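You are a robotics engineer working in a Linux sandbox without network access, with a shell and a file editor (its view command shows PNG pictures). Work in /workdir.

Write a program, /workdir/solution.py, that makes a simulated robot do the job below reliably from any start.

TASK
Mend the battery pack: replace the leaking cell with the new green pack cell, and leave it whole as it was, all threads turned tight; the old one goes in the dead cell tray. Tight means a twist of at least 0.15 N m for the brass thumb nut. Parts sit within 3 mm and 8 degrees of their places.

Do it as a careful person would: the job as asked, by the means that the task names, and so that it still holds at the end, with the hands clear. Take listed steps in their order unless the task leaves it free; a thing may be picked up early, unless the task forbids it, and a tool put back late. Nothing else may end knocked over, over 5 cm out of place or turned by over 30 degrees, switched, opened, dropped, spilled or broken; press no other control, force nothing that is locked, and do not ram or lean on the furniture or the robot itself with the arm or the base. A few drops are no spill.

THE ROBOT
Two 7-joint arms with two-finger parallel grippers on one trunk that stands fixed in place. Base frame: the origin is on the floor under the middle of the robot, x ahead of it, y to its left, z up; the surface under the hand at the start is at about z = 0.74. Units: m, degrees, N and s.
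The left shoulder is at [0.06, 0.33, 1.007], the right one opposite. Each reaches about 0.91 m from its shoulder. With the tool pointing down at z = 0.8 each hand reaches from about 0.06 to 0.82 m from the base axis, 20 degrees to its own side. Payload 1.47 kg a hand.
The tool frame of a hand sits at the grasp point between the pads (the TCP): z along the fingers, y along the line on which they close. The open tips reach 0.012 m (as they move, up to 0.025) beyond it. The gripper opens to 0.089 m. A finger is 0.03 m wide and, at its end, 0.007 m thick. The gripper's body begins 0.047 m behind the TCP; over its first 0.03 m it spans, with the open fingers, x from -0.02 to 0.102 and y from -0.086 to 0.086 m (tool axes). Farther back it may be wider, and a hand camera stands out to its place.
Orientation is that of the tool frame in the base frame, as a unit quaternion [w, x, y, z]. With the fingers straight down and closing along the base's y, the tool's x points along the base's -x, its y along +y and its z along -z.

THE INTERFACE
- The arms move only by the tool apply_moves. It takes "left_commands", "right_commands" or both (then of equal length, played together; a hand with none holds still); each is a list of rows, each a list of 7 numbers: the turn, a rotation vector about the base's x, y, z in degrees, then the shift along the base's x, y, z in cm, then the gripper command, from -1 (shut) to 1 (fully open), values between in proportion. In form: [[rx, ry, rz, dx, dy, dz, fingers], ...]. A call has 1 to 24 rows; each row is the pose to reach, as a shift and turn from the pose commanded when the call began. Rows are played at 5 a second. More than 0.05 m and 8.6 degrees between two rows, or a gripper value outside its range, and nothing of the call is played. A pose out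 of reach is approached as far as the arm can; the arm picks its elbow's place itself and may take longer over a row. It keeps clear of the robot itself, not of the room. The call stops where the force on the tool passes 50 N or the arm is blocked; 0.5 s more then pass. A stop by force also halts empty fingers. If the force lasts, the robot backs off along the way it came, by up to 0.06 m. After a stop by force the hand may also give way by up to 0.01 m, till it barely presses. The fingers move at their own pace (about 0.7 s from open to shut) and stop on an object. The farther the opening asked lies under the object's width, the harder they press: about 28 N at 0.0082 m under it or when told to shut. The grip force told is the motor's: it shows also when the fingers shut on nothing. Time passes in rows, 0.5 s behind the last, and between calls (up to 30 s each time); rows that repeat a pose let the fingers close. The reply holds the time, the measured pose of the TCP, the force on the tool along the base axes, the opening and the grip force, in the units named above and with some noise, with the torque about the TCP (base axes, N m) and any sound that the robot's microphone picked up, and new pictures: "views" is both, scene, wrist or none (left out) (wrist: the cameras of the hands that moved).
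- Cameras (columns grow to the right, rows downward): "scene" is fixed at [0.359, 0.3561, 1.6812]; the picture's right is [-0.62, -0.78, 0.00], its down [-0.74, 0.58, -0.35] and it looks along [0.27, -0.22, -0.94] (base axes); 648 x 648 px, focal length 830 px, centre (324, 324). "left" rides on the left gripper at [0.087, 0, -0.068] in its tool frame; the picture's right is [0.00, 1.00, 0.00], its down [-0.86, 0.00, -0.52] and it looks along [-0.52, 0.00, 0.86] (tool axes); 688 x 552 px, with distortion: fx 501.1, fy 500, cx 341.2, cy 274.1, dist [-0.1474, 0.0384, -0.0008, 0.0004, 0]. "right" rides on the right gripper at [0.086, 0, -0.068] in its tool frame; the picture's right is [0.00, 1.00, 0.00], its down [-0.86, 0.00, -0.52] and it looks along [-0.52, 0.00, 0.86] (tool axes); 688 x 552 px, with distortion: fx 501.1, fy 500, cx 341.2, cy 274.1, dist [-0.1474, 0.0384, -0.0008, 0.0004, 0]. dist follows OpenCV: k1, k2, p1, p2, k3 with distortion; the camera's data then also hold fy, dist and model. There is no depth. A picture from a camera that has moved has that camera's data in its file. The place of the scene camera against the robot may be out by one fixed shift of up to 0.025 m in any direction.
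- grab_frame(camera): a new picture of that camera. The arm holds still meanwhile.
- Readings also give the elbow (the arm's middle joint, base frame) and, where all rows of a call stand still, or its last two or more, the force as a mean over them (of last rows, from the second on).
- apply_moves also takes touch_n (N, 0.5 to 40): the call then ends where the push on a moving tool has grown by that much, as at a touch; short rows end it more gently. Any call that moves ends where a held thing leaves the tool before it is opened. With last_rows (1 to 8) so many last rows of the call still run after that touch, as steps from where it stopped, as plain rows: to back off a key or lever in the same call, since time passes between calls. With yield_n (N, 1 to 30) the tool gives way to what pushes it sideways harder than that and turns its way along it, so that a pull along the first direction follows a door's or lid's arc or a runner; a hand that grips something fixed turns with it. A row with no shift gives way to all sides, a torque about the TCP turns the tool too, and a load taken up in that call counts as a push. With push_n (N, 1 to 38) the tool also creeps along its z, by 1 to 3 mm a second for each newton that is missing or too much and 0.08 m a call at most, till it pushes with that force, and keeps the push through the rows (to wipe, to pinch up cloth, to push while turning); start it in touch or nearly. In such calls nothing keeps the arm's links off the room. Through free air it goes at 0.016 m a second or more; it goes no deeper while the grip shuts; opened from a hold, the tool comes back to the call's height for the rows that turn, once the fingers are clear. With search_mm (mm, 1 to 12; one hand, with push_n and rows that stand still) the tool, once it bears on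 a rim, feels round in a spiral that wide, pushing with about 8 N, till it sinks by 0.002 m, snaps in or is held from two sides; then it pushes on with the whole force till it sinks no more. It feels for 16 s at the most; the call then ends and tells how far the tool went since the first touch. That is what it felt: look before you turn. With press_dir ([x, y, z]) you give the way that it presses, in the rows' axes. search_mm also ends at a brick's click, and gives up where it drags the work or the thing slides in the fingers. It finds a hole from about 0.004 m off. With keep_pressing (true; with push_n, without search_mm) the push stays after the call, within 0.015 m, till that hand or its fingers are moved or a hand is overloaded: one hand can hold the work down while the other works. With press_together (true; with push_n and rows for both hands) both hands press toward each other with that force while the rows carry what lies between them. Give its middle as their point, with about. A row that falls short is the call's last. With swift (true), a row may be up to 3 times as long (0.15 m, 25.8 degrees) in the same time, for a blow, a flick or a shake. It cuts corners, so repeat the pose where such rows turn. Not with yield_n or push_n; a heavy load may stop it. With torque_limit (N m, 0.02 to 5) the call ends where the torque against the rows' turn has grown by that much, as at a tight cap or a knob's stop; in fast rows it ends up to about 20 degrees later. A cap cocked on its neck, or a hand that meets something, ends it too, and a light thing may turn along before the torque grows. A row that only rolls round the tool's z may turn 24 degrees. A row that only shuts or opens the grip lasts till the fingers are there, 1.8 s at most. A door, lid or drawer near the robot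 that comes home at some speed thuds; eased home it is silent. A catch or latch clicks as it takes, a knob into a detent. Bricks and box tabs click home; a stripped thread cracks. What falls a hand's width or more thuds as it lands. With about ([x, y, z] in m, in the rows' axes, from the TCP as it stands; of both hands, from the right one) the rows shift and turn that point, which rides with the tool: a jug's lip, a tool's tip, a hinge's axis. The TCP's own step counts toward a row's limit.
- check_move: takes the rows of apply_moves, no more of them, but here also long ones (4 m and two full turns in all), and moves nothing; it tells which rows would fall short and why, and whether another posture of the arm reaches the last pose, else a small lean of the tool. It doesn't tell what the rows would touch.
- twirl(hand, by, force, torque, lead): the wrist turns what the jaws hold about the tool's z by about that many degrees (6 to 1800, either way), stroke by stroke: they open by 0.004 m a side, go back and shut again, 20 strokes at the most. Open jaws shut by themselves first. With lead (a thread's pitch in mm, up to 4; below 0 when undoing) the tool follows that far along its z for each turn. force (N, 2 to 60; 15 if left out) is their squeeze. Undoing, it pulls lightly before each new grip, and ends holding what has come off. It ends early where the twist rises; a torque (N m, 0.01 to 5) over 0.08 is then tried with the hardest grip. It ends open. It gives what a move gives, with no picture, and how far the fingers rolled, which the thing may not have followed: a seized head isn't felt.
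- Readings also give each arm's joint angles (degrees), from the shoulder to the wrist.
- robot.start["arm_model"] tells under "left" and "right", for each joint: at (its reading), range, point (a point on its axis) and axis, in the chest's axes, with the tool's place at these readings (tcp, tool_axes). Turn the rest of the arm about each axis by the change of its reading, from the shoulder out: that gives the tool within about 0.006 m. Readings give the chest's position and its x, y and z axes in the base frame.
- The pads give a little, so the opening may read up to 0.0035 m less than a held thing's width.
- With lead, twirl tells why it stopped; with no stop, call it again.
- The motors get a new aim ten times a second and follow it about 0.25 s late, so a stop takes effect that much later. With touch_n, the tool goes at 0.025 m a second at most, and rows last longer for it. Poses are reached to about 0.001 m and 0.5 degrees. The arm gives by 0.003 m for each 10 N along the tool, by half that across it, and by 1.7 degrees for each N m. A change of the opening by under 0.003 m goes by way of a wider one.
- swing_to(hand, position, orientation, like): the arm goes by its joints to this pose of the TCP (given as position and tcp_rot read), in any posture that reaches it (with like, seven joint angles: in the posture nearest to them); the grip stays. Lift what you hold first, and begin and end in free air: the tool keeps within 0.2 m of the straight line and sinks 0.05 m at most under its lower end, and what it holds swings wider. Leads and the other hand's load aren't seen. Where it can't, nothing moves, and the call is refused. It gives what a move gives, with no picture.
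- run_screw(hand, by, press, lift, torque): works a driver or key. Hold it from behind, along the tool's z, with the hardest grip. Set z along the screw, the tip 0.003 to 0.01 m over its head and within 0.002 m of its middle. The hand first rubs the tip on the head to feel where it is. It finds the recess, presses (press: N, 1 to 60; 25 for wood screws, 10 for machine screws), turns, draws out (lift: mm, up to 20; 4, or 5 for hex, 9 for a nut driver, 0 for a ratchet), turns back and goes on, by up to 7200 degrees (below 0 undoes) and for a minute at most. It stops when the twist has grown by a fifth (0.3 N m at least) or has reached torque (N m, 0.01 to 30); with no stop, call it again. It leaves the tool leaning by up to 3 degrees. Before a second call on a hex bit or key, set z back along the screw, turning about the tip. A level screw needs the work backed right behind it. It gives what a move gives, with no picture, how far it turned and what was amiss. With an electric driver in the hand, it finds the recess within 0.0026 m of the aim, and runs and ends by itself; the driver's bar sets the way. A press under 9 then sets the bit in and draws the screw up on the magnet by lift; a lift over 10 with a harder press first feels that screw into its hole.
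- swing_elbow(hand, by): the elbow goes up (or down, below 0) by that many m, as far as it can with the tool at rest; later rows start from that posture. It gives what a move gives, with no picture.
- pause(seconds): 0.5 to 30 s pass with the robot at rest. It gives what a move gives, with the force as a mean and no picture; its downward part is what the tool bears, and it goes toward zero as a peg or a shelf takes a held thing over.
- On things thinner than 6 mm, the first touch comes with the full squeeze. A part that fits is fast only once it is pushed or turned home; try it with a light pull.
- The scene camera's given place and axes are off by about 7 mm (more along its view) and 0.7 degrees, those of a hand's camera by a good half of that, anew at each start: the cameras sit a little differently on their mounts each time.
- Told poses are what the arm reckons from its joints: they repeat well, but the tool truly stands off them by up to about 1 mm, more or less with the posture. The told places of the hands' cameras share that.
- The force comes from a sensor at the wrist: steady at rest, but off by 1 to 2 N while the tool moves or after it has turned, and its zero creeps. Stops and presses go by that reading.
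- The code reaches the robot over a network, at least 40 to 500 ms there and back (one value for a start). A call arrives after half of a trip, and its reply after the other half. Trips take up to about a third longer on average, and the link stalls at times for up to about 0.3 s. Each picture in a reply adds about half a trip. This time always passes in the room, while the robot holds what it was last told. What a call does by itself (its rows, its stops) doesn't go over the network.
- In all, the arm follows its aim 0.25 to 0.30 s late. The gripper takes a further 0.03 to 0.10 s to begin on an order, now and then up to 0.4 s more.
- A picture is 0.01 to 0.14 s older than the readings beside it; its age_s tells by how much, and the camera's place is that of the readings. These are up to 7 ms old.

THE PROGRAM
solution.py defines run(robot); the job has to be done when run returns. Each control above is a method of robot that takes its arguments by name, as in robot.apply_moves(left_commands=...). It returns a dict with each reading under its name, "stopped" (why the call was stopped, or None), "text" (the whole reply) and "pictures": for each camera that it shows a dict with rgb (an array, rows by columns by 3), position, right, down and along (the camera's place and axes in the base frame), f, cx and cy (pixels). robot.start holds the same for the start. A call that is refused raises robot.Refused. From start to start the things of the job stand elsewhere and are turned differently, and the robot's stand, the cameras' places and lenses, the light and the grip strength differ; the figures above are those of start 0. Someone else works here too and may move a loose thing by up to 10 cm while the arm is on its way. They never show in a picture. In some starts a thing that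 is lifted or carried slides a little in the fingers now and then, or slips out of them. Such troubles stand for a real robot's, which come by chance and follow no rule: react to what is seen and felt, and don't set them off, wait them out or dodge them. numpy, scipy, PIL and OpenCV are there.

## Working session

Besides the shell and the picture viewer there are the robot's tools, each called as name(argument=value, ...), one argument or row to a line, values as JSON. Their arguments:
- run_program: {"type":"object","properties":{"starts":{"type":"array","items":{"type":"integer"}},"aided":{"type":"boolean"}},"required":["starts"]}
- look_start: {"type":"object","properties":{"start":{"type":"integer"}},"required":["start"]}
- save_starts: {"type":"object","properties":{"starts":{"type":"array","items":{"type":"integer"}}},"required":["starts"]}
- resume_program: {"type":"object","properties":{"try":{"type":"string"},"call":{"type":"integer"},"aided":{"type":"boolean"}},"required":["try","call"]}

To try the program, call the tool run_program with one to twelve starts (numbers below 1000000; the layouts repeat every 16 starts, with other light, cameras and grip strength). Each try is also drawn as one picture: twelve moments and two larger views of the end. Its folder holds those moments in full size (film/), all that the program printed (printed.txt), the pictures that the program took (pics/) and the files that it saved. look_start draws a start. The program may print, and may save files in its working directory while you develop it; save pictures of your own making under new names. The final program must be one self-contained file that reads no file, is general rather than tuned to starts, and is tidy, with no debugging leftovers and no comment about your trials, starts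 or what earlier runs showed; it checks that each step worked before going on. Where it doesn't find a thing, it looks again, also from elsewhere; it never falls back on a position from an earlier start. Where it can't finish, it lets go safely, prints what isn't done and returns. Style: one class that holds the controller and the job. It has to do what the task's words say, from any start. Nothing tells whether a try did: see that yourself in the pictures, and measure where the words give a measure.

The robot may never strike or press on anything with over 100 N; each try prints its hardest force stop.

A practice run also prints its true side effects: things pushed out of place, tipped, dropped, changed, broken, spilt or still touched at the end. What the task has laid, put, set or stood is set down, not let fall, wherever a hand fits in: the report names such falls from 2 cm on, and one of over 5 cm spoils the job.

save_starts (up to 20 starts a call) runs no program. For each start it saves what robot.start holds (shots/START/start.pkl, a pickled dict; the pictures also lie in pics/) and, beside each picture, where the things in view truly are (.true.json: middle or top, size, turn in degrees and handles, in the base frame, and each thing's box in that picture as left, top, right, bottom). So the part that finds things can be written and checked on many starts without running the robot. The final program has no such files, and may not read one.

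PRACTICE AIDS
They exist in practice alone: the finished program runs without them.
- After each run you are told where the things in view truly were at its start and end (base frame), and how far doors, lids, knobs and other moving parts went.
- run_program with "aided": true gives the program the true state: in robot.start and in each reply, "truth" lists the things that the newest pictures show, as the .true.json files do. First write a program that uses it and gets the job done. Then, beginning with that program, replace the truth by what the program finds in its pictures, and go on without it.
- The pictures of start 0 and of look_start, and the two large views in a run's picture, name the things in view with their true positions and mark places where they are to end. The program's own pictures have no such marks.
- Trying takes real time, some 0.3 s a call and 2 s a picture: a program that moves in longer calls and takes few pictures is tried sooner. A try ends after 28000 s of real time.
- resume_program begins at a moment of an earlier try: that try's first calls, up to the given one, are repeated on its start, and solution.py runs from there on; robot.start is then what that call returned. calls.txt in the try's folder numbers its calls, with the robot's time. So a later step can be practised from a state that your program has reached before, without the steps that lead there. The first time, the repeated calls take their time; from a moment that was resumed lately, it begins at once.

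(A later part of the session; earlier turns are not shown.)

run_program(
  starts=[32,33,35,36,38,39,40,41,42,43,46,50],
  aided=true,
)

```text
start 32: the program ran to its end; ended at 844 s after 354 calls; force stops 2, the hardest at 55 N; side effects: none; picture: runs/034_start32/film.png
truly, at the start (base frame, m): battery pack base middle [0.539, 0.198, 0.776], turned -110.0 degrees; battery pack cover middle [0.539, 0.198, 0.789], turned -110.0 degrees; green pack cell middle [0.57, 0.024, 0.749], turned -68.0 degrees; brass thumb nut middle [0.56, 0.258, 0.809], turned -110.0 degrees; brass thumb nut middle [0.517, 0.138, 0.809], turned -110.0 degrees; dead cell tray top [0.656, 0.395, 0.744], turned 90.0 degrees; battery box switch middle [0.686, -0.119, 0.827], turned to -12.0 degrees (shut -12.0, open 12.0); yellow banana lead middle [0.458, -0.12, 0.742]; yellow rig plug middle [0.569, -0.094, 0.745], turned 90.0 degrees; yellow rig plug middle [0.569, -0.146, 0.745], turned 90.0 degrees; battery box middle [0.716, -0.12, 0.782], turned -90.0 degrees; black rig plug middle [0.577, -0.204, 0.745], turned 90.0 degrees; black banana lead middle [0.466, -0.23, 0.742]; dead cell tray middle [0.656, 0.395, 0.752], turned -90.0 degrees
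truly, at the end (base frame, m): battery pack cover middle [0.54, 0.197, 0.789], turned -111.0 degrees; green pack cell middle [0.57, 0.024, 0.749], turned -68.0 degrees; brass thumb nut middle [0.746, 0.44, 0.747], turned 167.0 degrees; brass thumb nut middle [0.517, 0.137, 0.809], turned -111.0 degrees; dead cell tray top [0.656, 0.395, 0.744], turned 90.0 degrees; dead cell tray middle [0.656, 0.395, 0.752], turned -90.0 degrees; battery pack leaflet middle [0.871, 0.185, 0.873], turned -81.0 degrees; black banana lead middle [0.466, -0.23, 0.742]; red rig plug middle [0.573, -0.315, 0.745], turned 90.0 degrees; yellow banana lead middle [0.458, -0.12, 0.742]; converter middle [0.716, -0.408, 0.787], turned -90.0 degrees; ammeter middle [0.716, -0.252, 0.802], turned -90.0 degrees; yellow rig plug middle [0.569, -0.146, 0.745], turned 90.0 degrees; battery box switch middle [0.686, -0.119, 0.827], turned to -12.0 degrees (shut -12.0, open 12.0); yellow rig plug middle [0.569, -0.094, 0.745], turned 90.0 degrees
truly, parts that move: battery box switch turns from -12 (shut) to 12 (open) degrees: -12 at the start, -12 to -12 on the way, -12 at the end
Trying to take off the thumb nut: the thumb nut slipped out of the fingers
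Trying to take off the thumb nut: the thumb nut is nowhere to be seen
Trying to take off the thumb nut: the thumb nut is nowhere to be seen
Trying to take off the thumb nut: the thumb nut slipped out of the fingers
Trying to take off the thumb nut: stopped in row 2 (left hand): the force on the tool passed its limit at 55 N (the readings are from after the stop); the commanded pose is now the measured one
Trying to take off the thumb nut: stopped in row 2 (left hand): the force on the tool passed its limit at 51 N (the readings are from after the stop); the commanded pose is now the measured one
Trying to take off the thumb nut: stopped in row 2 (left hand): the arm was blocked (hand on something outside); the commanded pose is now the measured one
Trying to take off the thumb nut: stopped in row 2 (left hand): the arm was blocked (hand on something outside); the commanded pose is now the measured one
Not done: take off the thumb nut, take off the thumb nut, take off the cover, take off the board, take off the clamp bar, take off the clamp bar, find the leaking cell, put the leaking cell in the tray, fit the new cell, fit the clamp bar, fit the clamp bar, fit the board, fit the cover, tighten the thumb nut, tighten the thumb nut, tighten the thumb nut, push the pack back, draw the hands back

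start 33: the program ran to its end; ended at 1739 s after 898 calls; force stops 0; side effects: none; picture: runs/034_start33/film.png
truly, at the start (base frame, m): battery pack base middle [0.553, 0.197, 0.776], turned -121.0 degrees; battery pack cover middle [0.553, 0.197, 0.789], turned -121.0 degrees; green pack cell middle [0.554, 0.044, 0.749], turned -82.0 degrees; brass thumb nut middle [0.586, 0.252, 0.809], turned -121.0 degrees; brass thumb nut middle [0.52, 0.142, 0.809], turned -121.0 degrees; dead cell tray top [0.706, 0.395, 0.744], turned 90.0 degrees; yellow banana lead middle [0.508, -0.12, 0.742]; yellow rig plug middle [0.619, -0.094, 0.745], turned 90.0 degrees; yellow rig plug middle [0.619, -0.146, 0.745], turned 90.0 degrees; battery box switch middle [0.736, -0.119, 0.827], turned to -12.0 degrees (shut -12.0, open 12.0); dead cell tray middle [0.706, 0.395, 0.752], turned -90.0 degrees; black banana lead middle [0.516, -0.23, 0.742]; black rig plug middle [0.627, -0.204, 0.745], turned 90.0 degrees; spare cell holder middle [0.716, 0.27, 0.749], turned -90.0 degrees; battery box middle [0.766, -0.12, 0.782], turned -90.0 degrees; black rig plug middle [0.627, -0.256, 0.745], turned 90.0 degrees
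truly, at the end (base frame, m): battery pack base middle [0.551, 0.199, 0.776], turned -123.0 degrees; battery pack cover middle [0.553, 0.199, 0.789], turned -123.0 degrees; brass thumb nut middle [0.586, 0.253, 0.809], turned -170.0 degrees; brass thumb nut middle [0.516, 0.146, 0.809], turned -55.0 degrees; leaking cell middle [0.705, 0.38, 0.753], turned 89.0 degrees; dead cell tray top [0.706, 0.395, 0.744], turned 90.0 degrees; spare cell holder middle [0.718, 0.27, 0.749], turned -88.0 degrees; dead cell tray middle [0.706, 0.395, 0.752], turned -90.0 degrees; battery pack leaflet middle [0.92, 0.223, 0.873], turned -105.0 degrees; black banana lead middle [0.516, -0.23, 0.742]; red rig plug middle [0.623, -0.315, 0.745], turned 90.0 degrees; yellow rig plug middle [0.619, -0.094, 0.745], turned 90.0 degrees; black rig plug middle [0.627, -0.204, 0.745], turned 90.0 degrees; yellow banana lead middle [0.508, -0.12, 0.742]; battery box switch middle [0.736, -0.119, 0.827], turned to -12.0 degrees (shut -12.0, open 12.0); yellow rig plug middle [0.619, -0.146, 0.745], turned 90.0 degrees
truly, parts that move: battery box switch turns from -12 (shut) to 12 (open) degrees: -12 at the start, -12 to -12 on the way, -12 at the end
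Trying to put the leaking cell in the tray: the leaking cell slipped out of the fingers
Trying to fit the clamp bar: the clamp bar slipped out of the fingers
The pack is mended.

start 35: the program ran to its end; ended at 1710 s after 855 calls; force stops 0; side effects: none; picture: runs/034_start35/film.png
truly, at the start (base frame, m): battery pack base middle [0.666, 0.07, 0.776], turned -42.0 degrees; battery pack cover middle [0.666, 0.07, 0.789], turned -42.0 degrees; green pack cell middle [0.56, 0.21, 0.749], turned -159.0 degrees; brass thumb nut middle [0.618, 0.113, 0.809], turned -42.0 degrees; brass thumb nut middle [0.714, 0.028, 0.809], turned -42.0 degrees; dead cell tray top [0.656, 0.395, 0.744], turned 90.0 degrees; yellow banana lead middle [0.458, -0.12, 0.742]; black banana lead middle [0.466, -0.23, 0.742]; yellow rig plug middle [0.569, -0.146, 0.745], turned 90.0 degrees; yellow rig plug middle [0.569, -0.094, 0.745], turned 90.0 degrees; battery box switch middle [0.686, -0.119, 0.827], turned to -12.0 degrees (shut -12.0, open 12.0); black rig plug middle [0.577, -0.204, 0.745], turned 90.0 degrees; black rig plug middle [0.577, -0.256, 0.745], turned 90.0 degrees; red rig plug middle [0.573, -0.315, 0.745], turned 90.0 degrees; battery box middle [0.716, -0.12, 0.782], turned -90.0 degrees; dead cell tray middle [0.656, 0.395, 0.752], turned -90.0 degrees
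truly, at the end (base frame, m): battery pack base middle [0.668, 0.072, 0.776], turned -42.0 degrees; battery pack cover middle [0.669, 0.071, 0.789], turned -42.0 degrees; brass thumb nut middle [0.62, 0.115, 0.809], turned 58.0 degrees; brass thumb nut middle [0.715, 0.029, 0.809], turned -72.0 degrees; leaking cell middle [0.654, 0.381, 0.753], turned -90.0 degrees; dead cell tray top [0.656, 0.395, 0.744], turned 90.0 degrees; battery box switch middle [0.686, -0.119, 0.827], turned to -12.0 degrees (shut -12.0, open 12.0); battery box middle [0.716, -0.12, 0.782], turned -90.0 degrees; spare cell holder middle [0.666, 0.27, 0.749], turned -90.0 degrees; yellow rig plug middle [0.569, -0.094, 0.745], turned 90.0 degrees; battery pack leaflet middle [0.92, 0.184, 0.873], turned -91.0 degrees; yellow rig plug middle [0.569, -0.146, 0.745], turned 90.0 degrees; yellow banana lead middle [0.458, -0.12, 0.742]; black banana lead middle [0.466, -0.23, 0.742]; red rig plug middle [0.573, -0.315, 0.745], turned 90.0 degrees; black rig plug middle [0.577, -0.204, 0.745], turned 90.0 degrees
truly, parts that move: battery box switch turns from -12 (shut) to 12 (open) degrees: -12 at the start, -12 to -12 on the way, -12 at the end
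Trying to take off the clamp bar: there is no room to set the clamp bar down
The pack is mended.

start 36: the program ran to its end; ended at 2073 s after 983 calls; force stops 0; side effects: none; picture: runs/034_start36/film.png
truly, at the start (base frame, m): battery pack base middle [0.437, 0.313, 0.776], turned -91.0 degrees; battery pack cover middle [0.437, 0.313, 0.789], turned -91.0 degrees; green pack cell middle [0.613, 0.268, 0.749], turned 105.0 degrees; brass thumb nut middle [0.439, 0.377, 0.809], turned -91.0 degrees; brass thumb nut middle [0.436, 0.249, 0.809], turned -91.0 degrees; dead cell tray top [0.606, 0.495, 0.744], turned 90.0 degrees; battery box switch middle [0.636, -0.019, 0.827], turned to -12.0 degrees (shut -12.0, open 12.0); yellow rig plug middle [0.519, 0.006, 0.745], turned 90.0 degrees; yellow banana lead middle [0.408, -0.02, 0.742]; yellow rig plug middle [0.519, -0.046, 0.745], turned 90.0 degrees; black rig plug middle [0.527, -0.104, 0.745], turned 90.0 degrees; black banana lead middle [0.416, -0.13, 0.742]; battery box middle [0.666, -0.02, 0.782], turned -90.0 degrees; black rig plug middle [0.527, -0.156, 0.745], turned 90.0 degrees; ammeter middle [0.666, -0.152, 0.802], turned -90.0 degrees; red rig plug middle [0.523, -0.215, 0.745], turned 90.0 degrees
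truly, at the end (base frame, m): battery pack base middle [0.439, 0.314, 0.776], turned -92.0 degrees; battery pack cover middle [0.439, 0.313, 0.789], turned -92.0 degrees; brass thumb nut middle [0.44, 0.378, 0.809], turned 127.0 degrees; brass thumb nut middle [0.437, 0.25, 0.809], turned -102.0 degrees; leaking cell middle [0.604, 0.48, 0.753], turned 90.0 degrees; dead cell tray top [0.606, 0.495, 0.744], turned 90.0 degrees; spare cell holder middle [0.616, 0.37, 0.749], turned -90.0 degrees; dead cell tray middle [0.606, 0.495, 0.752], turned -90.0 degrees; converter middle [0.666, -0.308, 0.787], turned -90.0 degrees; load box middle [0.666, -0.468, 0.789], turned -90.0 degrees; yellow rig plug middle [0.519, 0.006, 0.745], turned 90.0 degrees; black banana lead middle [0.416, -0.13, 0.742]; yellow banana lead middle [0.408, -0.02, 0.742]; battery pack leaflet middle [0.836, 0.289, 0.873], turned -91.0 degrees; yellow rig plug middle [0.519, -0.046, 0.745], turned 90.0 degrees; battery box middle [0.666, -0.02, 0.782], turned -90.0 degrees
truly, parts that move: battery box switch turns from -12 (shut) to 12 (open) degrees: -12 at the start, -12 to -12 on the way, -12 at the end
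Trying to take off the thumb nut: the thumb nut is not where it was
Trying to take off the board: the right hand fell short of its goal
Trying to take off the board: the right hand fell short of its goal
Trying to take off the clamp bar: the right hand fell short of its goal
Trying to take off the clamp bar: the right hand fell short of its goal
Trying to tighten the thumb nut: the thumb nut is not where it was
The pack is mended.

start 38: the program ran to its end; ended at 1301 s after 725 calls; force stops 0; side effects: none; picture: runs/034_start38/film.png
truly, at the start (base frame, m): battery pack base middle [0.446, 0.224, 0.776], turned -126.0 degrees; battery pack cover middle [0.446, 0.224, 0.789], turned -126.0 degrees; green pack cell middle [0.425, 0.392, 0.749], turned 170.0 degrees; brass thumb nut middle [0.483, 0.276, 0.809], turned -126.0 degrees; brass thumb nut middle [0.408, 0.172, 0.809], turned -126.0 degrees; dead cell tray top [0.506, 0.545, 0.744], turned 90.0 degrees; battery box switch middle [0.536, 0.031, 0.827], turned to -12.0 degrees (shut -12.0, open 12.0); battery box middle [0.566, 0.03, 0.782], turned -90.0 degrees; ammeter middle [0.566, -0.102, 0.802], turned -90.0 degrees; yellow rig plug middle [0.419, 0.004, 0.745], turned 90.0 degrees; dead cell tray middle [0.506, 0.545, 0.752], turned -90.0 degrees; yellow rig plug middle [0.419, 0.056, 0.745], turned 90.0 degrees; spare cell holder middle [0.516, 0.42, 0.749], turned -90.0 degrees; black rig plug middle [0.427, -0.054, 0.745], turned 90.0 degrees; black rig plug middle [0.427, -0.106, 0.745], turned 90.0 degrees; yellow banana lead middle [0.308, 0.03, 0.742]
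truly, at the end (base frame, m): battery pack base middle [0.44, 0.218, 0.776], turned -103.0 degrees; battery pack cover middle [0.278, 0.496, 0.773], turned -133.0 degrees; green pack cell middle [0.408, 0.226, 0.761], turned -103.0 degrees; green pack cell middle [0.441, 0.218, 0.761], turned -102.0 degrees; cell clamp bar middle [0.344, 0.28, 0.745], turned 149.0 degrees; cell clamp bar middle [0.357, 0.275, 0.745], turned 142.0 degrees; protection board middle [0.59, 0.22, 0.75], turned -105.0 degrees; brass thumb nut middle [0.37, 0.116, 0.747], turned -42.0 degrees; leaking cell middle [0.506, 0.531, 0.753], turned 90.0 degrees; dead cell tray top [0.506, 0.545, 0.744], turned 90.0 degrees; spare cell holder middle [0.516, 0.42, 0.749], turned -90.0 degrees; yellow rig plug middle [0.419, 0.056, 0.745], turned 90.0 degrees; load box middle [0.566, -0.418, 0.789], turned -90.0 degrees; yellow banana lead middle [0.308, 0.03, 0.742]; battery box switch middle [0.536, 0.031, 0.827], turned to -12.0 degrees (shut -12.0, open 12.0); converter middle [0.566, -0.258, 0.787], turned -90.0 degrees
truly, parts that move: battery box switch turns from -12 (shut) to 12 (open) degrees: -12 at the start, -12 to -12 on the way, -12 at the end
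Trying to fit the clamp bar: something is in the way of the clamp bar
Trying to fit the clamp bar: something is in the way of the clamp bar
Trying to fit the clamp bar: something is in the way of the clamp bar
Trying to fit the clamp bar: something is in the way of the clamp bar
Trying to fit the clamp bar: something is in the way of the clamp bar
Trying to fit the clamp bar: something is in the way of the clamp bar
Trying to fit the clamp bar: something is in the way of the clamp bar
Trying to fit the clamp bar: something is in the way of the clamp bar
Not done: fit the clamp bar, fit the clamp bar, fit the board, fit the cover, tighten the thumb nut, tighten the thumb nut, tighten the thumb nut, push the pack back, draw the hands back

start 39: the program ran to its end; ended at 1872 s after 832 calls; force stops 0; side effects: none; picture: runs/034_start39/film.png
truly, at the start (base frame, m): battery pack base middle [0.488, 0.126, 0.776], turned -109.0 degrees; battery pack cover middle [0.488, 0.126, 0.789], turned -109.0 degrees; green pack cell middle [0.662, 0.375, 0.749], turned -146.0 degrees; brass thumb nut middle [0.509, 0.187, 0.809], turned -109.0 degrees; brass thumb nut middle [0.467, 0.066, 0.809], turned -109.0 degrees; dead cell tray top [0.556, 0.445, 0.744], turned 90.0 degrees; dead cell tray middle [0.556, 0.445, 0.752], turned -90.0 degrees; spare cell holder middle [0.566, 0.32, 0.749], turned -90.0 degrees; battery box switch middle [0.586, -0.069, 0.827], turned to -12.0 degrees (shut -12.0, open 12.0); battery box middle [0.616, -0.07, 0.782], turned -90.0 degrees; yellow rig plug middle [0.469, -0.044, 0.745], turned 90.0 degrees; yellow rig plug middle [0.469, -0.096, 0.745], turned 90.0 degrees; yellow banana lead middle [0.358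, -0.07, 0.742]; black rig plug middle [0.477, -0.154, 0.745], turned 90.0 degrees; ammeter middle [0.616, -0.202, 0.802], turned -90.0 degrees; black rig plug middle [0.477, -0.206, 0.745], turned 90.0 degrees
truly, at the end (base frame, m): battery pack base middle [0.478, 0.123, 0.776], turned -110.0 degrees; battery pack cover middle [0.479, 0.123, 0.789], turned -110.0 degrees; brass thumb nut middle [0.5, 0.183, 0.809], turned -11.0 degrees; brass thumb nut middle [0.455, 0.063, 0.809], turned 81.0 degrees; battery box switch middle [0.586, -0.069, 0.827], turned to -12.0 degrees (shut -12.0, open 12.0); yellow rig plug middle [0.469, -0.044, 0.745], turned 90.0 degrees; battery box middle [0.616, -0.07, 0.782], turned -90.0 degrees; red rig plug middle [0.473, -0.265, 0.745], turned 90.0 degrees; battery pack leaflet middle [0.822, 0.211, 0.873], turned -91.0 degrees; converter middle [0.616, -0.358, 0.787], turned -90.0 degrees; yellow rig plug middle [0.469, -0.096, 0.745], turned 90.0 degrees; yellow banana lead middle [0.358, -0.07, 0.742]; black rig plug middle [0.477, -0.206, 0.745], turned 90.0 degrees; ammeter middle [0.616, -0.202, 0.802], turned -90.0 degrees; black banana lead middle [0.366, -0.18, 0.742]; load box middle [0.616, -0.518, 0.789], turned -90.0 degrees
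truly, parts that move: battery box switch turns from -12 (shut) to 12 (open) degrees: -12 at the start, -12 to -12 on the way, -12 at the end
Trying to fit the new cell: the new cell is not where it was
Trying to fit the clamp bar: the clamp bar slipped out of the fingers
Trying to fit the clamp bar: the clamp bar slipped out of the fingers
The pack is mended.

start 40: the program ran to its end; ended at 1837 s after 926 calls; force stops 0; side effects: none; picture: runs/034_start40/film.png
truly, at the start (base frame, m): battery pack base middle [0.632, 0.18, 0.776], turned -61.0 degrees; battery pack cover middle [0.632, 0.18, 0.789], turned -61.0 degrees; green pack cell middle [0.363, 0.14, 0.749], turned -64.0 degrees; brass thumb nut middle [0.602, 0.236, 0.809], turned -61.0 degrees; brass thumb nut middle [0.663, 0.124, 0.809], turned -61.0 degrees; dead cell tray top [0.606, 0.495, 0.744], turned 90.0 degrees; battery box switch middle [0.636, -0.019, 0.827], turned to -12.0 degrees (shut -12.0, open 12.0); yellow rig plug middle [0.519, -0.046, 0.745], turned 90.0 degrees; yellow banana lead middle [0.408, -0.02, 0.742]; black rig plug middle [0.527, -0.104, 0.745], turned 90.0 degrees; yellow rig plug middle [0.519, 0.006, 0.745], turned 90.0 degrees; black banana lead middle [0.416, -0.13, 0.742]; black rig plug middle [0.527, -0.156, 0.745], turned 90.0 degrees; ammeter middle [0.666, -0.152, 0.802], turned -90.0 degrees; battery box middle [0.666, -0.02, 0.782], turned -90.0 degrees; red rig plug middle [0.523, -0.215, 0.745], turned 90.0 degrees
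truly, at the end (base frame, m): battery pack base middle [0.638, 0.185, 0.776], turned -64.0 degrees; battery pack cover middle [0.639, 0.185, 0.789], turned -65.0 degrees; brass thumb nut middle [0.61, 0.243, 0.809], turned -4.0 degrees; brass thumb nut middle [0.665, 0.128, 0.809], turned -18.0 degrees; spare cell holder middle [0.616, 0.37, 0.749], turned -90.0 degrees; battery pack leaflet middle [0.856, 0.257, 0.873], turned -88.0 degrees; battery box switch middle [0.636, -0.019, 0.827], turned to -12.0 degrees (shut -12.0, open 12.0); battery box middle [0.666, -0.02, 0.782], turned -90.0 degrees; dead cell tray middle [0.606, 0.495, 0.752], turned -90.0 degrees; yellow rig plug middle [0.519, 0.006, 0.745], turned 90.0 degrees; yellow rig plug middle [0.519, -0.046, 0.745], turned 90.0 degrees; converter middle [0.666, -0.308, 0.787], turned -90.0 degrees; load box middle [0.666, -0.468, 0.789], turned -90.0 degrees; yellow banana lead middle [0.408, -0.02, 0.742]; black rig plug middle [0.527, -0.156, 0.745], turned 90.0 degrees; black banana lead middle [0.416, -0.13, 0.742]
truly, parts that move: battery box switch turns from -12 (shut) to 12 (open) degrees: -12 at the start, -12 to -12 on the way, -12 at the end
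Trying to take off the clamp bar: the clamp bar slipped out of the fingers
Trying to tighten the thumb nut: the thumb nut slipped out of the fingers
The pack is mended.

start 41: the program ran to its end; ended at 1989 s after 1007 calls; force stops 0; side effects: none; picture: runs/034_start41/film.png
truly, at the start (base frame, m): battery pack base middle [0.553, 0.194, 0.776], turned -94.0 degrees; battery pack cover middle [0.553, 0.194, 0.789], turned -94.0 degrees; green pack cell middle [0.7, 0.086, 0.749], turned -1.0 degrees; brass thumb nut middle [0.557, 0.257, 0.809], turned -94.0 degrees; brass thumb nut middle [0.548, 0.13, 0.809], turned -94.0 degrees; dead cell tray top [0.656, 0.395, 0.744], turned 90.0 degrees; yellow banana lead middle [0.458, -0.12, 0.742]; yellow rig plug middle [0.569, -0.094, 0.745], turned 90.0 degrees; battery box switch middle [0.686, -0.119, 0.827], turned to -12.0 degrees (shut -12.0, open 12.0); yellow rig plug middle [0.569, -0.146, 0.745], turned 90.0 degrees; battery box middle [0.716, -0.12, 0.782], turned -90.0 degrees; black rig plug middle [0.577, -0.204, 0.745], turned 90.0 degrees; black banana lead middle [0.466, -0.23, 0.742]; black rig plug middle [0.577, -0.256, 0.745], turned 90.0 degrees; spare cell holder middle [0.666, 0.27, 0.749], turned -90.0 degrees; ammeter middle [0.716, -0.252, 0.802], turned -90.0 degrees
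truly, at the end (base frame, m): battery pack base middle [0.554, 0.194, 0.776], turned -94.0 degrees; battery pack cover middle [0.553, 0.193, 0.789], turned -94.0 degrees; brass thumb nut middle [0.559, 0.258, 0.809], turned 30.0 degrees; brass thumb nut middle [0.549, 0.13, 0.809], turned -47.0 degrees; leaking cell middle [0.656, 0.38, 0.753], turned 90.0 degrees; dead cell tray top [0.656, 0.395, 0.744], turned 90.0 degrees; spare cell holder middle [0.666, 0.272, 0.749], turned -89.0 degrees; dead cell tray middle [0.656, 0.395, 0.752], turned -90.0 degrees; battery pack leaflet middle [0.881, 0.223, 0.873], turned -94.0 degrees; black banana lead middle [0.466, -0.23, 0.742]; red rig plug middle [0.573, -0.315, 0.745], turned 90.0 degrees; yellow rig plug middle [0.569, -0.094, 0.745], turned 90.0 degrees; battery box switch middle [0.686, -0.119, 0.827], turned to -12.0 degrees (shut -12.0, open 12.0); black rig plug middle [0.577, -0.204, 0.745], turned 90.0 degrees; yellow banana lead middle [0.458, -0.12, 0.742]; battery box middle [0.716, -0.12, 0.782], turned -90.0 degrees
truly, parts that move: battery box switch turns from -12 (shut) to 12 (open) degrees: -12 at the start, -12 to -12 on the way, -12 at the end
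Trying to tighten the thumb nut: the thumb nut slipped out of the fingers
The pack is mended.

start 42: the program ran to its end; ended at 1787 s after 819 calls; force stops 0; side effects: none; picture: runs/034_start42/film.png
truly, at the start (base frame, m): battery pack base middle [0.63, 0.212, 0.776], turned -107.0 degrees; battery pack cover middle [0.63, 0.212, 0.789], turned -107.0 degrees; green pack cell middle [0.718, 0.523, 0.749], turned -163.0 degrees; brass thumb nut middle [0.649, 0.274, 0.809], turned -107.0 degrees; brass thumb nut middle [0.612, 0.151, 0.809], turned -107.0 degrees; dead cell tray top [0.822, 0.213, 0.744], turned 173.0 degrees; yellow banana lead middle [0.558, -0.02, 0.742]; black banana lead middle [0.566, -0.13, 0.742]; yellow rig plug middle [0.669, -0.046, 0.745], turned 90.0 degrees; yellow rig plug middle [0.669, 0.006, 0.745], turned 90.0 degrees; black rig plug middle [0.677, -0.104, 0.745], turned 90.0 degrees; black rig plug middle [0.677, -0.156, 0.745], turned 90.0 degrees; red rig plug middle [0.673, -0.215, 0.745], turned 90.0 degrees; battery box switch middle [0.786, -0.019, 0.827], turned to -12.0 degrees (shut -12.0, open 12.0); spare cell holder middle [0.766, 0.37, 0.749], turned -90.0 degrees; ammeter middle [0.816, -0.152, 0.802], turned -90.0 degrees
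truly, at the end (base frame, m): battery pack base middle [0.632, 0.213, 0.776], turned -107.0 degrees; battery pack cover middle [0.633, 0.213, 0.789], turned -107.0 degrees; brass thumb nut middle [0.651, 0.274, 0.809], turned -4.0 degrees; brass thumb nut middle [0.613, 0.151, 0.809], turned -66.0 degrees; leaking cell middle [0.807, 0.216, 0.753], turned 173.0 degrees; dead cell tray top [0.822, 0.213, 0.744], turned 173.0 degrees; dead cell tray middle [0.822, 0.213, 0.752], turned -7.0 degrees; spare cell holder middle [0.766, 0.37, 0.749], turned -90.0 degrees; yellow rig plug middle [0.669, 0.006, 0.745], turned 90.0 degrees; battery box switch middle [0.786, -0.019, 0.827], turned to -12.0 degrees (shut -12.0, open 12.0); yellow banana lead middle [0.558, -0.02, 0.742]; yellow rig plug middle [0.669, -0.046, 0.745], turned 90.0 degrees; battery box middle [0.816, -0.02, 0.782], turned -90.0 degrees; black rig plug middle [0.677, -0.104, 0.745], turned 90.0 degrees; battery pack leaflet middle [1.013, 0.262, 0.873], turned -87.0 degrees; black banana lead middle [0.566, -0.13, 0.742]
truly, parts that move: battery box switch turns from -12 (shut) to 12 (open) degrees: -12 at the start, -12 to -12 on the way, -12 at the end
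Trying to take off the thumb nut: the thumb nut slipped out of the fingers
Trying to take off the clamp bar: the clamp bar slipped out of the fingers
Trying to fit the clamp bar: something is in the way of the clamp bar
The pack is mended.

start 43: the program ran to its end; ended at 1826 s after 921 calls; force stops 0; side effects: none; picture: runs/034_start43/film.png
truly, at the start (base frame, m): battery pack base middle [0.555, 0.165, 0.776], turned -22.0 degrees; battery pack cover middle [0.555, 0.165, 0.789], turned -22.0 degrees; green pack cell middle [0.731, 0.157, 0.749], turned -133.0 degrees; brass thumb nut middle [0.496, 0.189, 0.809], turned -22.0 degrees; brass thumb nut middle [0.615, 0.14, 0.809], turned -22.0 degrees; dead cell tray top [0.656, 0.445, 0.744], turned 90.0 degrees; yellow banana lead middle [0.458, -0.07, 0.742]; yellow rig plug middle [0.569, -0.044, 0.745], turned 90.0 degrees; yellow rig plug middle [0.569, -0.096, 0.745], turned 90.0 degrees; battery box switch middle [0.686, -0.069, 0.827], turned to -12.0 degrees (shut -12.0, open 12.0); black banana lead middle [0.466, -0.18, 0.742]; black rig plug middle [0.577, -0.154, 0.745], turned 90.0 degrees; black rig plug middle [0.577, -0.206, 0.745], turned 90.0 degrees; battery box middle [0.716, -0.07, 0.782], turned -90.0 degrees; red rig plug middle [0.573, -0.265, 0.745], turned 90.0 degrees; dead cell tray middle [0.656, 0.445, 0.752], turned -90.0 degrees
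truly, at the end (base frame, m): battery pack base middle [0.556, 0.165, 0.776], turned -23.0 degrees; battery pack cover middle [0.557, 0.166, 0.789], turned -23.0 degrees; brass thumb nut middle [0.496, 0.19, 0.809], turned -48.0 degrees; brass thumb nut middle [0.615, 0.14, 0.809], turned 42.0 degrees; leaking cell middle [0.655, 0.429, 0.753], turned 90.0 degrees; dead cell tray top [0.656, 0.445, 0.744], turned 90.0 degrees; spare cell holder middle [0.666, 0.32, 0.749], turned -90.0 degrees; yellow rig plug middle [0.569, -0.044, 0.745], turned 90.0 degrees; battery box switch middle [0.686, -0.069, 0.827], turned to -12.0 degrees (shut -12.0, open 12.0); yellow banana lead middle [0.458, -0.07, 0.742]; yellow rig plug middle [0.569, -0.096, 0.745], turned 90.0 degrees; battery box middle [0.716, -0.07, 0.782], turned -90.0 degrees; dead cell tray middle [0.656, 0.445, 0.752], turned -90.0 degrees; red rig plug middle [0.573, -0.265, 0.745], turned 90.0 degrees; black banana lead middle [0.466, -0.18, 0.742]; black rig plug middle [0.577, -0.206, 0.745], turned 90.0 degrees
truly, parts that move: battery box switch turns from -12 (shut) to 12 (open) degrees: -12 at the start, -12 to -12 on the way, -12 at the end
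Trying to put the leaking cell in the tray: the leaking cell does not come off
Trying to tighten the thumb nut: the thumb nut is not where it was
The pack is mended.

start 46: the program ran to its end; ended at 1850 s after 939 calls; force stops 0; side effects: none; picture: runs/034_start46/film.png
truly, at the start (base frame, m): battery pack base middle [0.423, 0.2, 0.776], turned -132.0 degrees; battery pack cover middle [0.423, 0.2, 0.789], turned -132.0 degrees; green pack cell middle [0.689, 0.297, 0.749], turned -114.0 degrees; brass thumb nut middle [0.466, 0.248, 0.809], turned -132.0 degrees; brass thumb nut middle [0.38, 0.153, 0.809], turned -132.0 degrees; dead cell tray top [0.606, 0.445, 0.744], turned 90.0 degrees; yellow banana lead middle [0.408, -0.07, 0.742]; dead cell tray middle [0.606, 0.445, 0.752], turned -90.0 degrees; battery box switch middle [0.636, -0.069, 0.827], turned to -12.0 degrees (shut -12.0, open 12.0); yellow rig plug middle [0.519, -0.044, 0.745], turned 90.0 degrees; yellow rig plug middle [0.519, -0.096, 0.745], turned 90.0 degrees; spare cell holder middle [0.616, 0.32, 0.749], turned -90.0 degrees; black banana lead middle [0.416, -0.18, 0.742]; black rig plug middle [0.527, -0.154, 0.745], turned 90.0 degrees; battery box middle [0.666, -0.07, 0.782], turned -90.0 degrees
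truly, at the end (base frame, m): battery pack base middle [0.423, 0.202, 0.776], turned -132.0 degrees; battery pack cover middle [0.424, 0.202, 0.789], turned -133.0 degrees; brass thumb nut middle [0.467, 0.249, 0.809], turned 59.0 degrees; brass thumb nut middle [0.38, 0.155, 0.809], turned -110.0 degrees; leaking cell middle [0.604, 0.431, 0.753], turned 90.0 degrees; dead cell tray top [0.606, 0.445, 0.744], turned 90.0 degrees; spare cell holder middle [0.616, 0.32, 0.749], turned -90.0 degrees; yellow rig plug middle [0.519, -0.044, 0.745], turned 90.0 degrees; red rig plug middle [0.523, -0.265, 0.745], turned 90.0 degrees; dead cell tray middle [0.606, 0.445, 0.752], turned -90.0 degrees; yellow banana lead middle [0.408, -0.07, 0.742]; battery box switch middle [0.636, -0.069, 0.827], turned to -12.0 degrees (shut -12.0, open 12.0); black banana lead middle [0.416, -0.18, 0.742]; black rig plug middle [0.527, -0.206, 0.745], turned 90.0 degrees; converter middle [0.666, -0.358, 0.787], turned -90.0 degrees; yellow rig plug middle [0.519, -0.096, 0.745], turned 90.0 degrees
truly, parts that move: battery box switch turns from -12 (shut) to 12 (open) degrees: -12 at the start, -12 to -12 on the way, -12 at the end
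The pack is mended.

start 50: the program ran to its end; ended at 1869 s after 906 calls; force stops 0; side effects: none; picture: runs/034_start50/film.png
truly, at the start (base frame, m): battery pack base middle [0.459, 0.239, 0.776], turned -100.0 degrees; battery pack cover middle [0.459, 0.239, 0.789], turned -100.0 degrees; green pack cell middle [0.581, 0.16, 0.749], turned -85.0 degrees; brass thumb nut middle [0.47, 0.302, 0.809], turned -100.0 degrees; brass thumb nut middle [0.448, 0.176, 0.809], turned -100.0 degrees; dead cell tray top [0.606, 0.445, 0.744], turned 90.0 degrees; battery box switch middle [0.636, -0.069, 0.827], turned to -12.0 degrees (shut -12.0, open 12.0); yellow rig plug middle [0.519, -0.044, 0.745], turned 90.0 degrees; yellow banana lead middle [0.408, -0.07, 0.742]; dead cell tray middle [0.606, 0.445, 0.752], turned -90.0 degrees; yellow rig plug middle [0.519, -0.096, 0.745], turned 90.0 degrees; battery box middle [0.666, -0.07, 0.782], turned -90.0 degrees; black rig plug middle [0.527, -0.154, 0.745], turned 90.0 degrees; spare cell holder middle [0.616, 0.32, 0.749], turned -90.0 degrees; black banana lead middle [0.416, -0.18, 0.742]; black rig plug middle [0.527, -0.206, 0.745], turned 90.0 degrees
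truly, at the end (base frame, m): battery pack base middle [0.462, 0.24, 0.776], turned -100.0 degrees; battery pack cover middle [0.463, 0.239, 0.789], turned -100.0 degrees; brass thumb nut middle [0.473, 0.303, 0.809], turned 177.0 degrees; brass thumb nut middle [0.451, 0.177, 0.809], turned -66.0 degrees; leaking cell middle [0.608, 0.43, 0.753], turned 90.0 degrees; spare cell holder middle [0.616, 0.32, 0.749], turned -90.0 degrees; dead cell tray middle [0.606, 0.445, 0.752], turned -90.0 degrees; black banana lead middle [0.416, -0.18, 0.742]; yellow rig plug middle [0.519, -0.044, 0.745], turned 90.0 degrees; battery pack leaflet middle [0.81, 0.281, 0.873], turned -86.0 degrees; converter middle [0.666, -0.358, 0.787], turned -90.0 degrees; yellow banana lead middle [0.408, -0.07, 0.742]; black rig plug middle [0.527, -0.154, 0.745], turned 90.0 degrees; load box middle [0.666, -0.518, 0.789], turned -90.0 degrees; yellow rig plug middle [0.519, -0.096, 0.745], turned 90.0 degrees; battery box middle [0.666, -0.07, 0.782], turned -90.0 degrees
truly, parts that move: battery box switch turns from -12 (shut) to 12 (open) degrees: -12 at the start, -12 to -12 on the way, -12 at the end
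Trying to fit the new cell: the new cell slipped out of the fingers
Trying to fit the board: the board slipped out of the fingers
The pack is mended.
```

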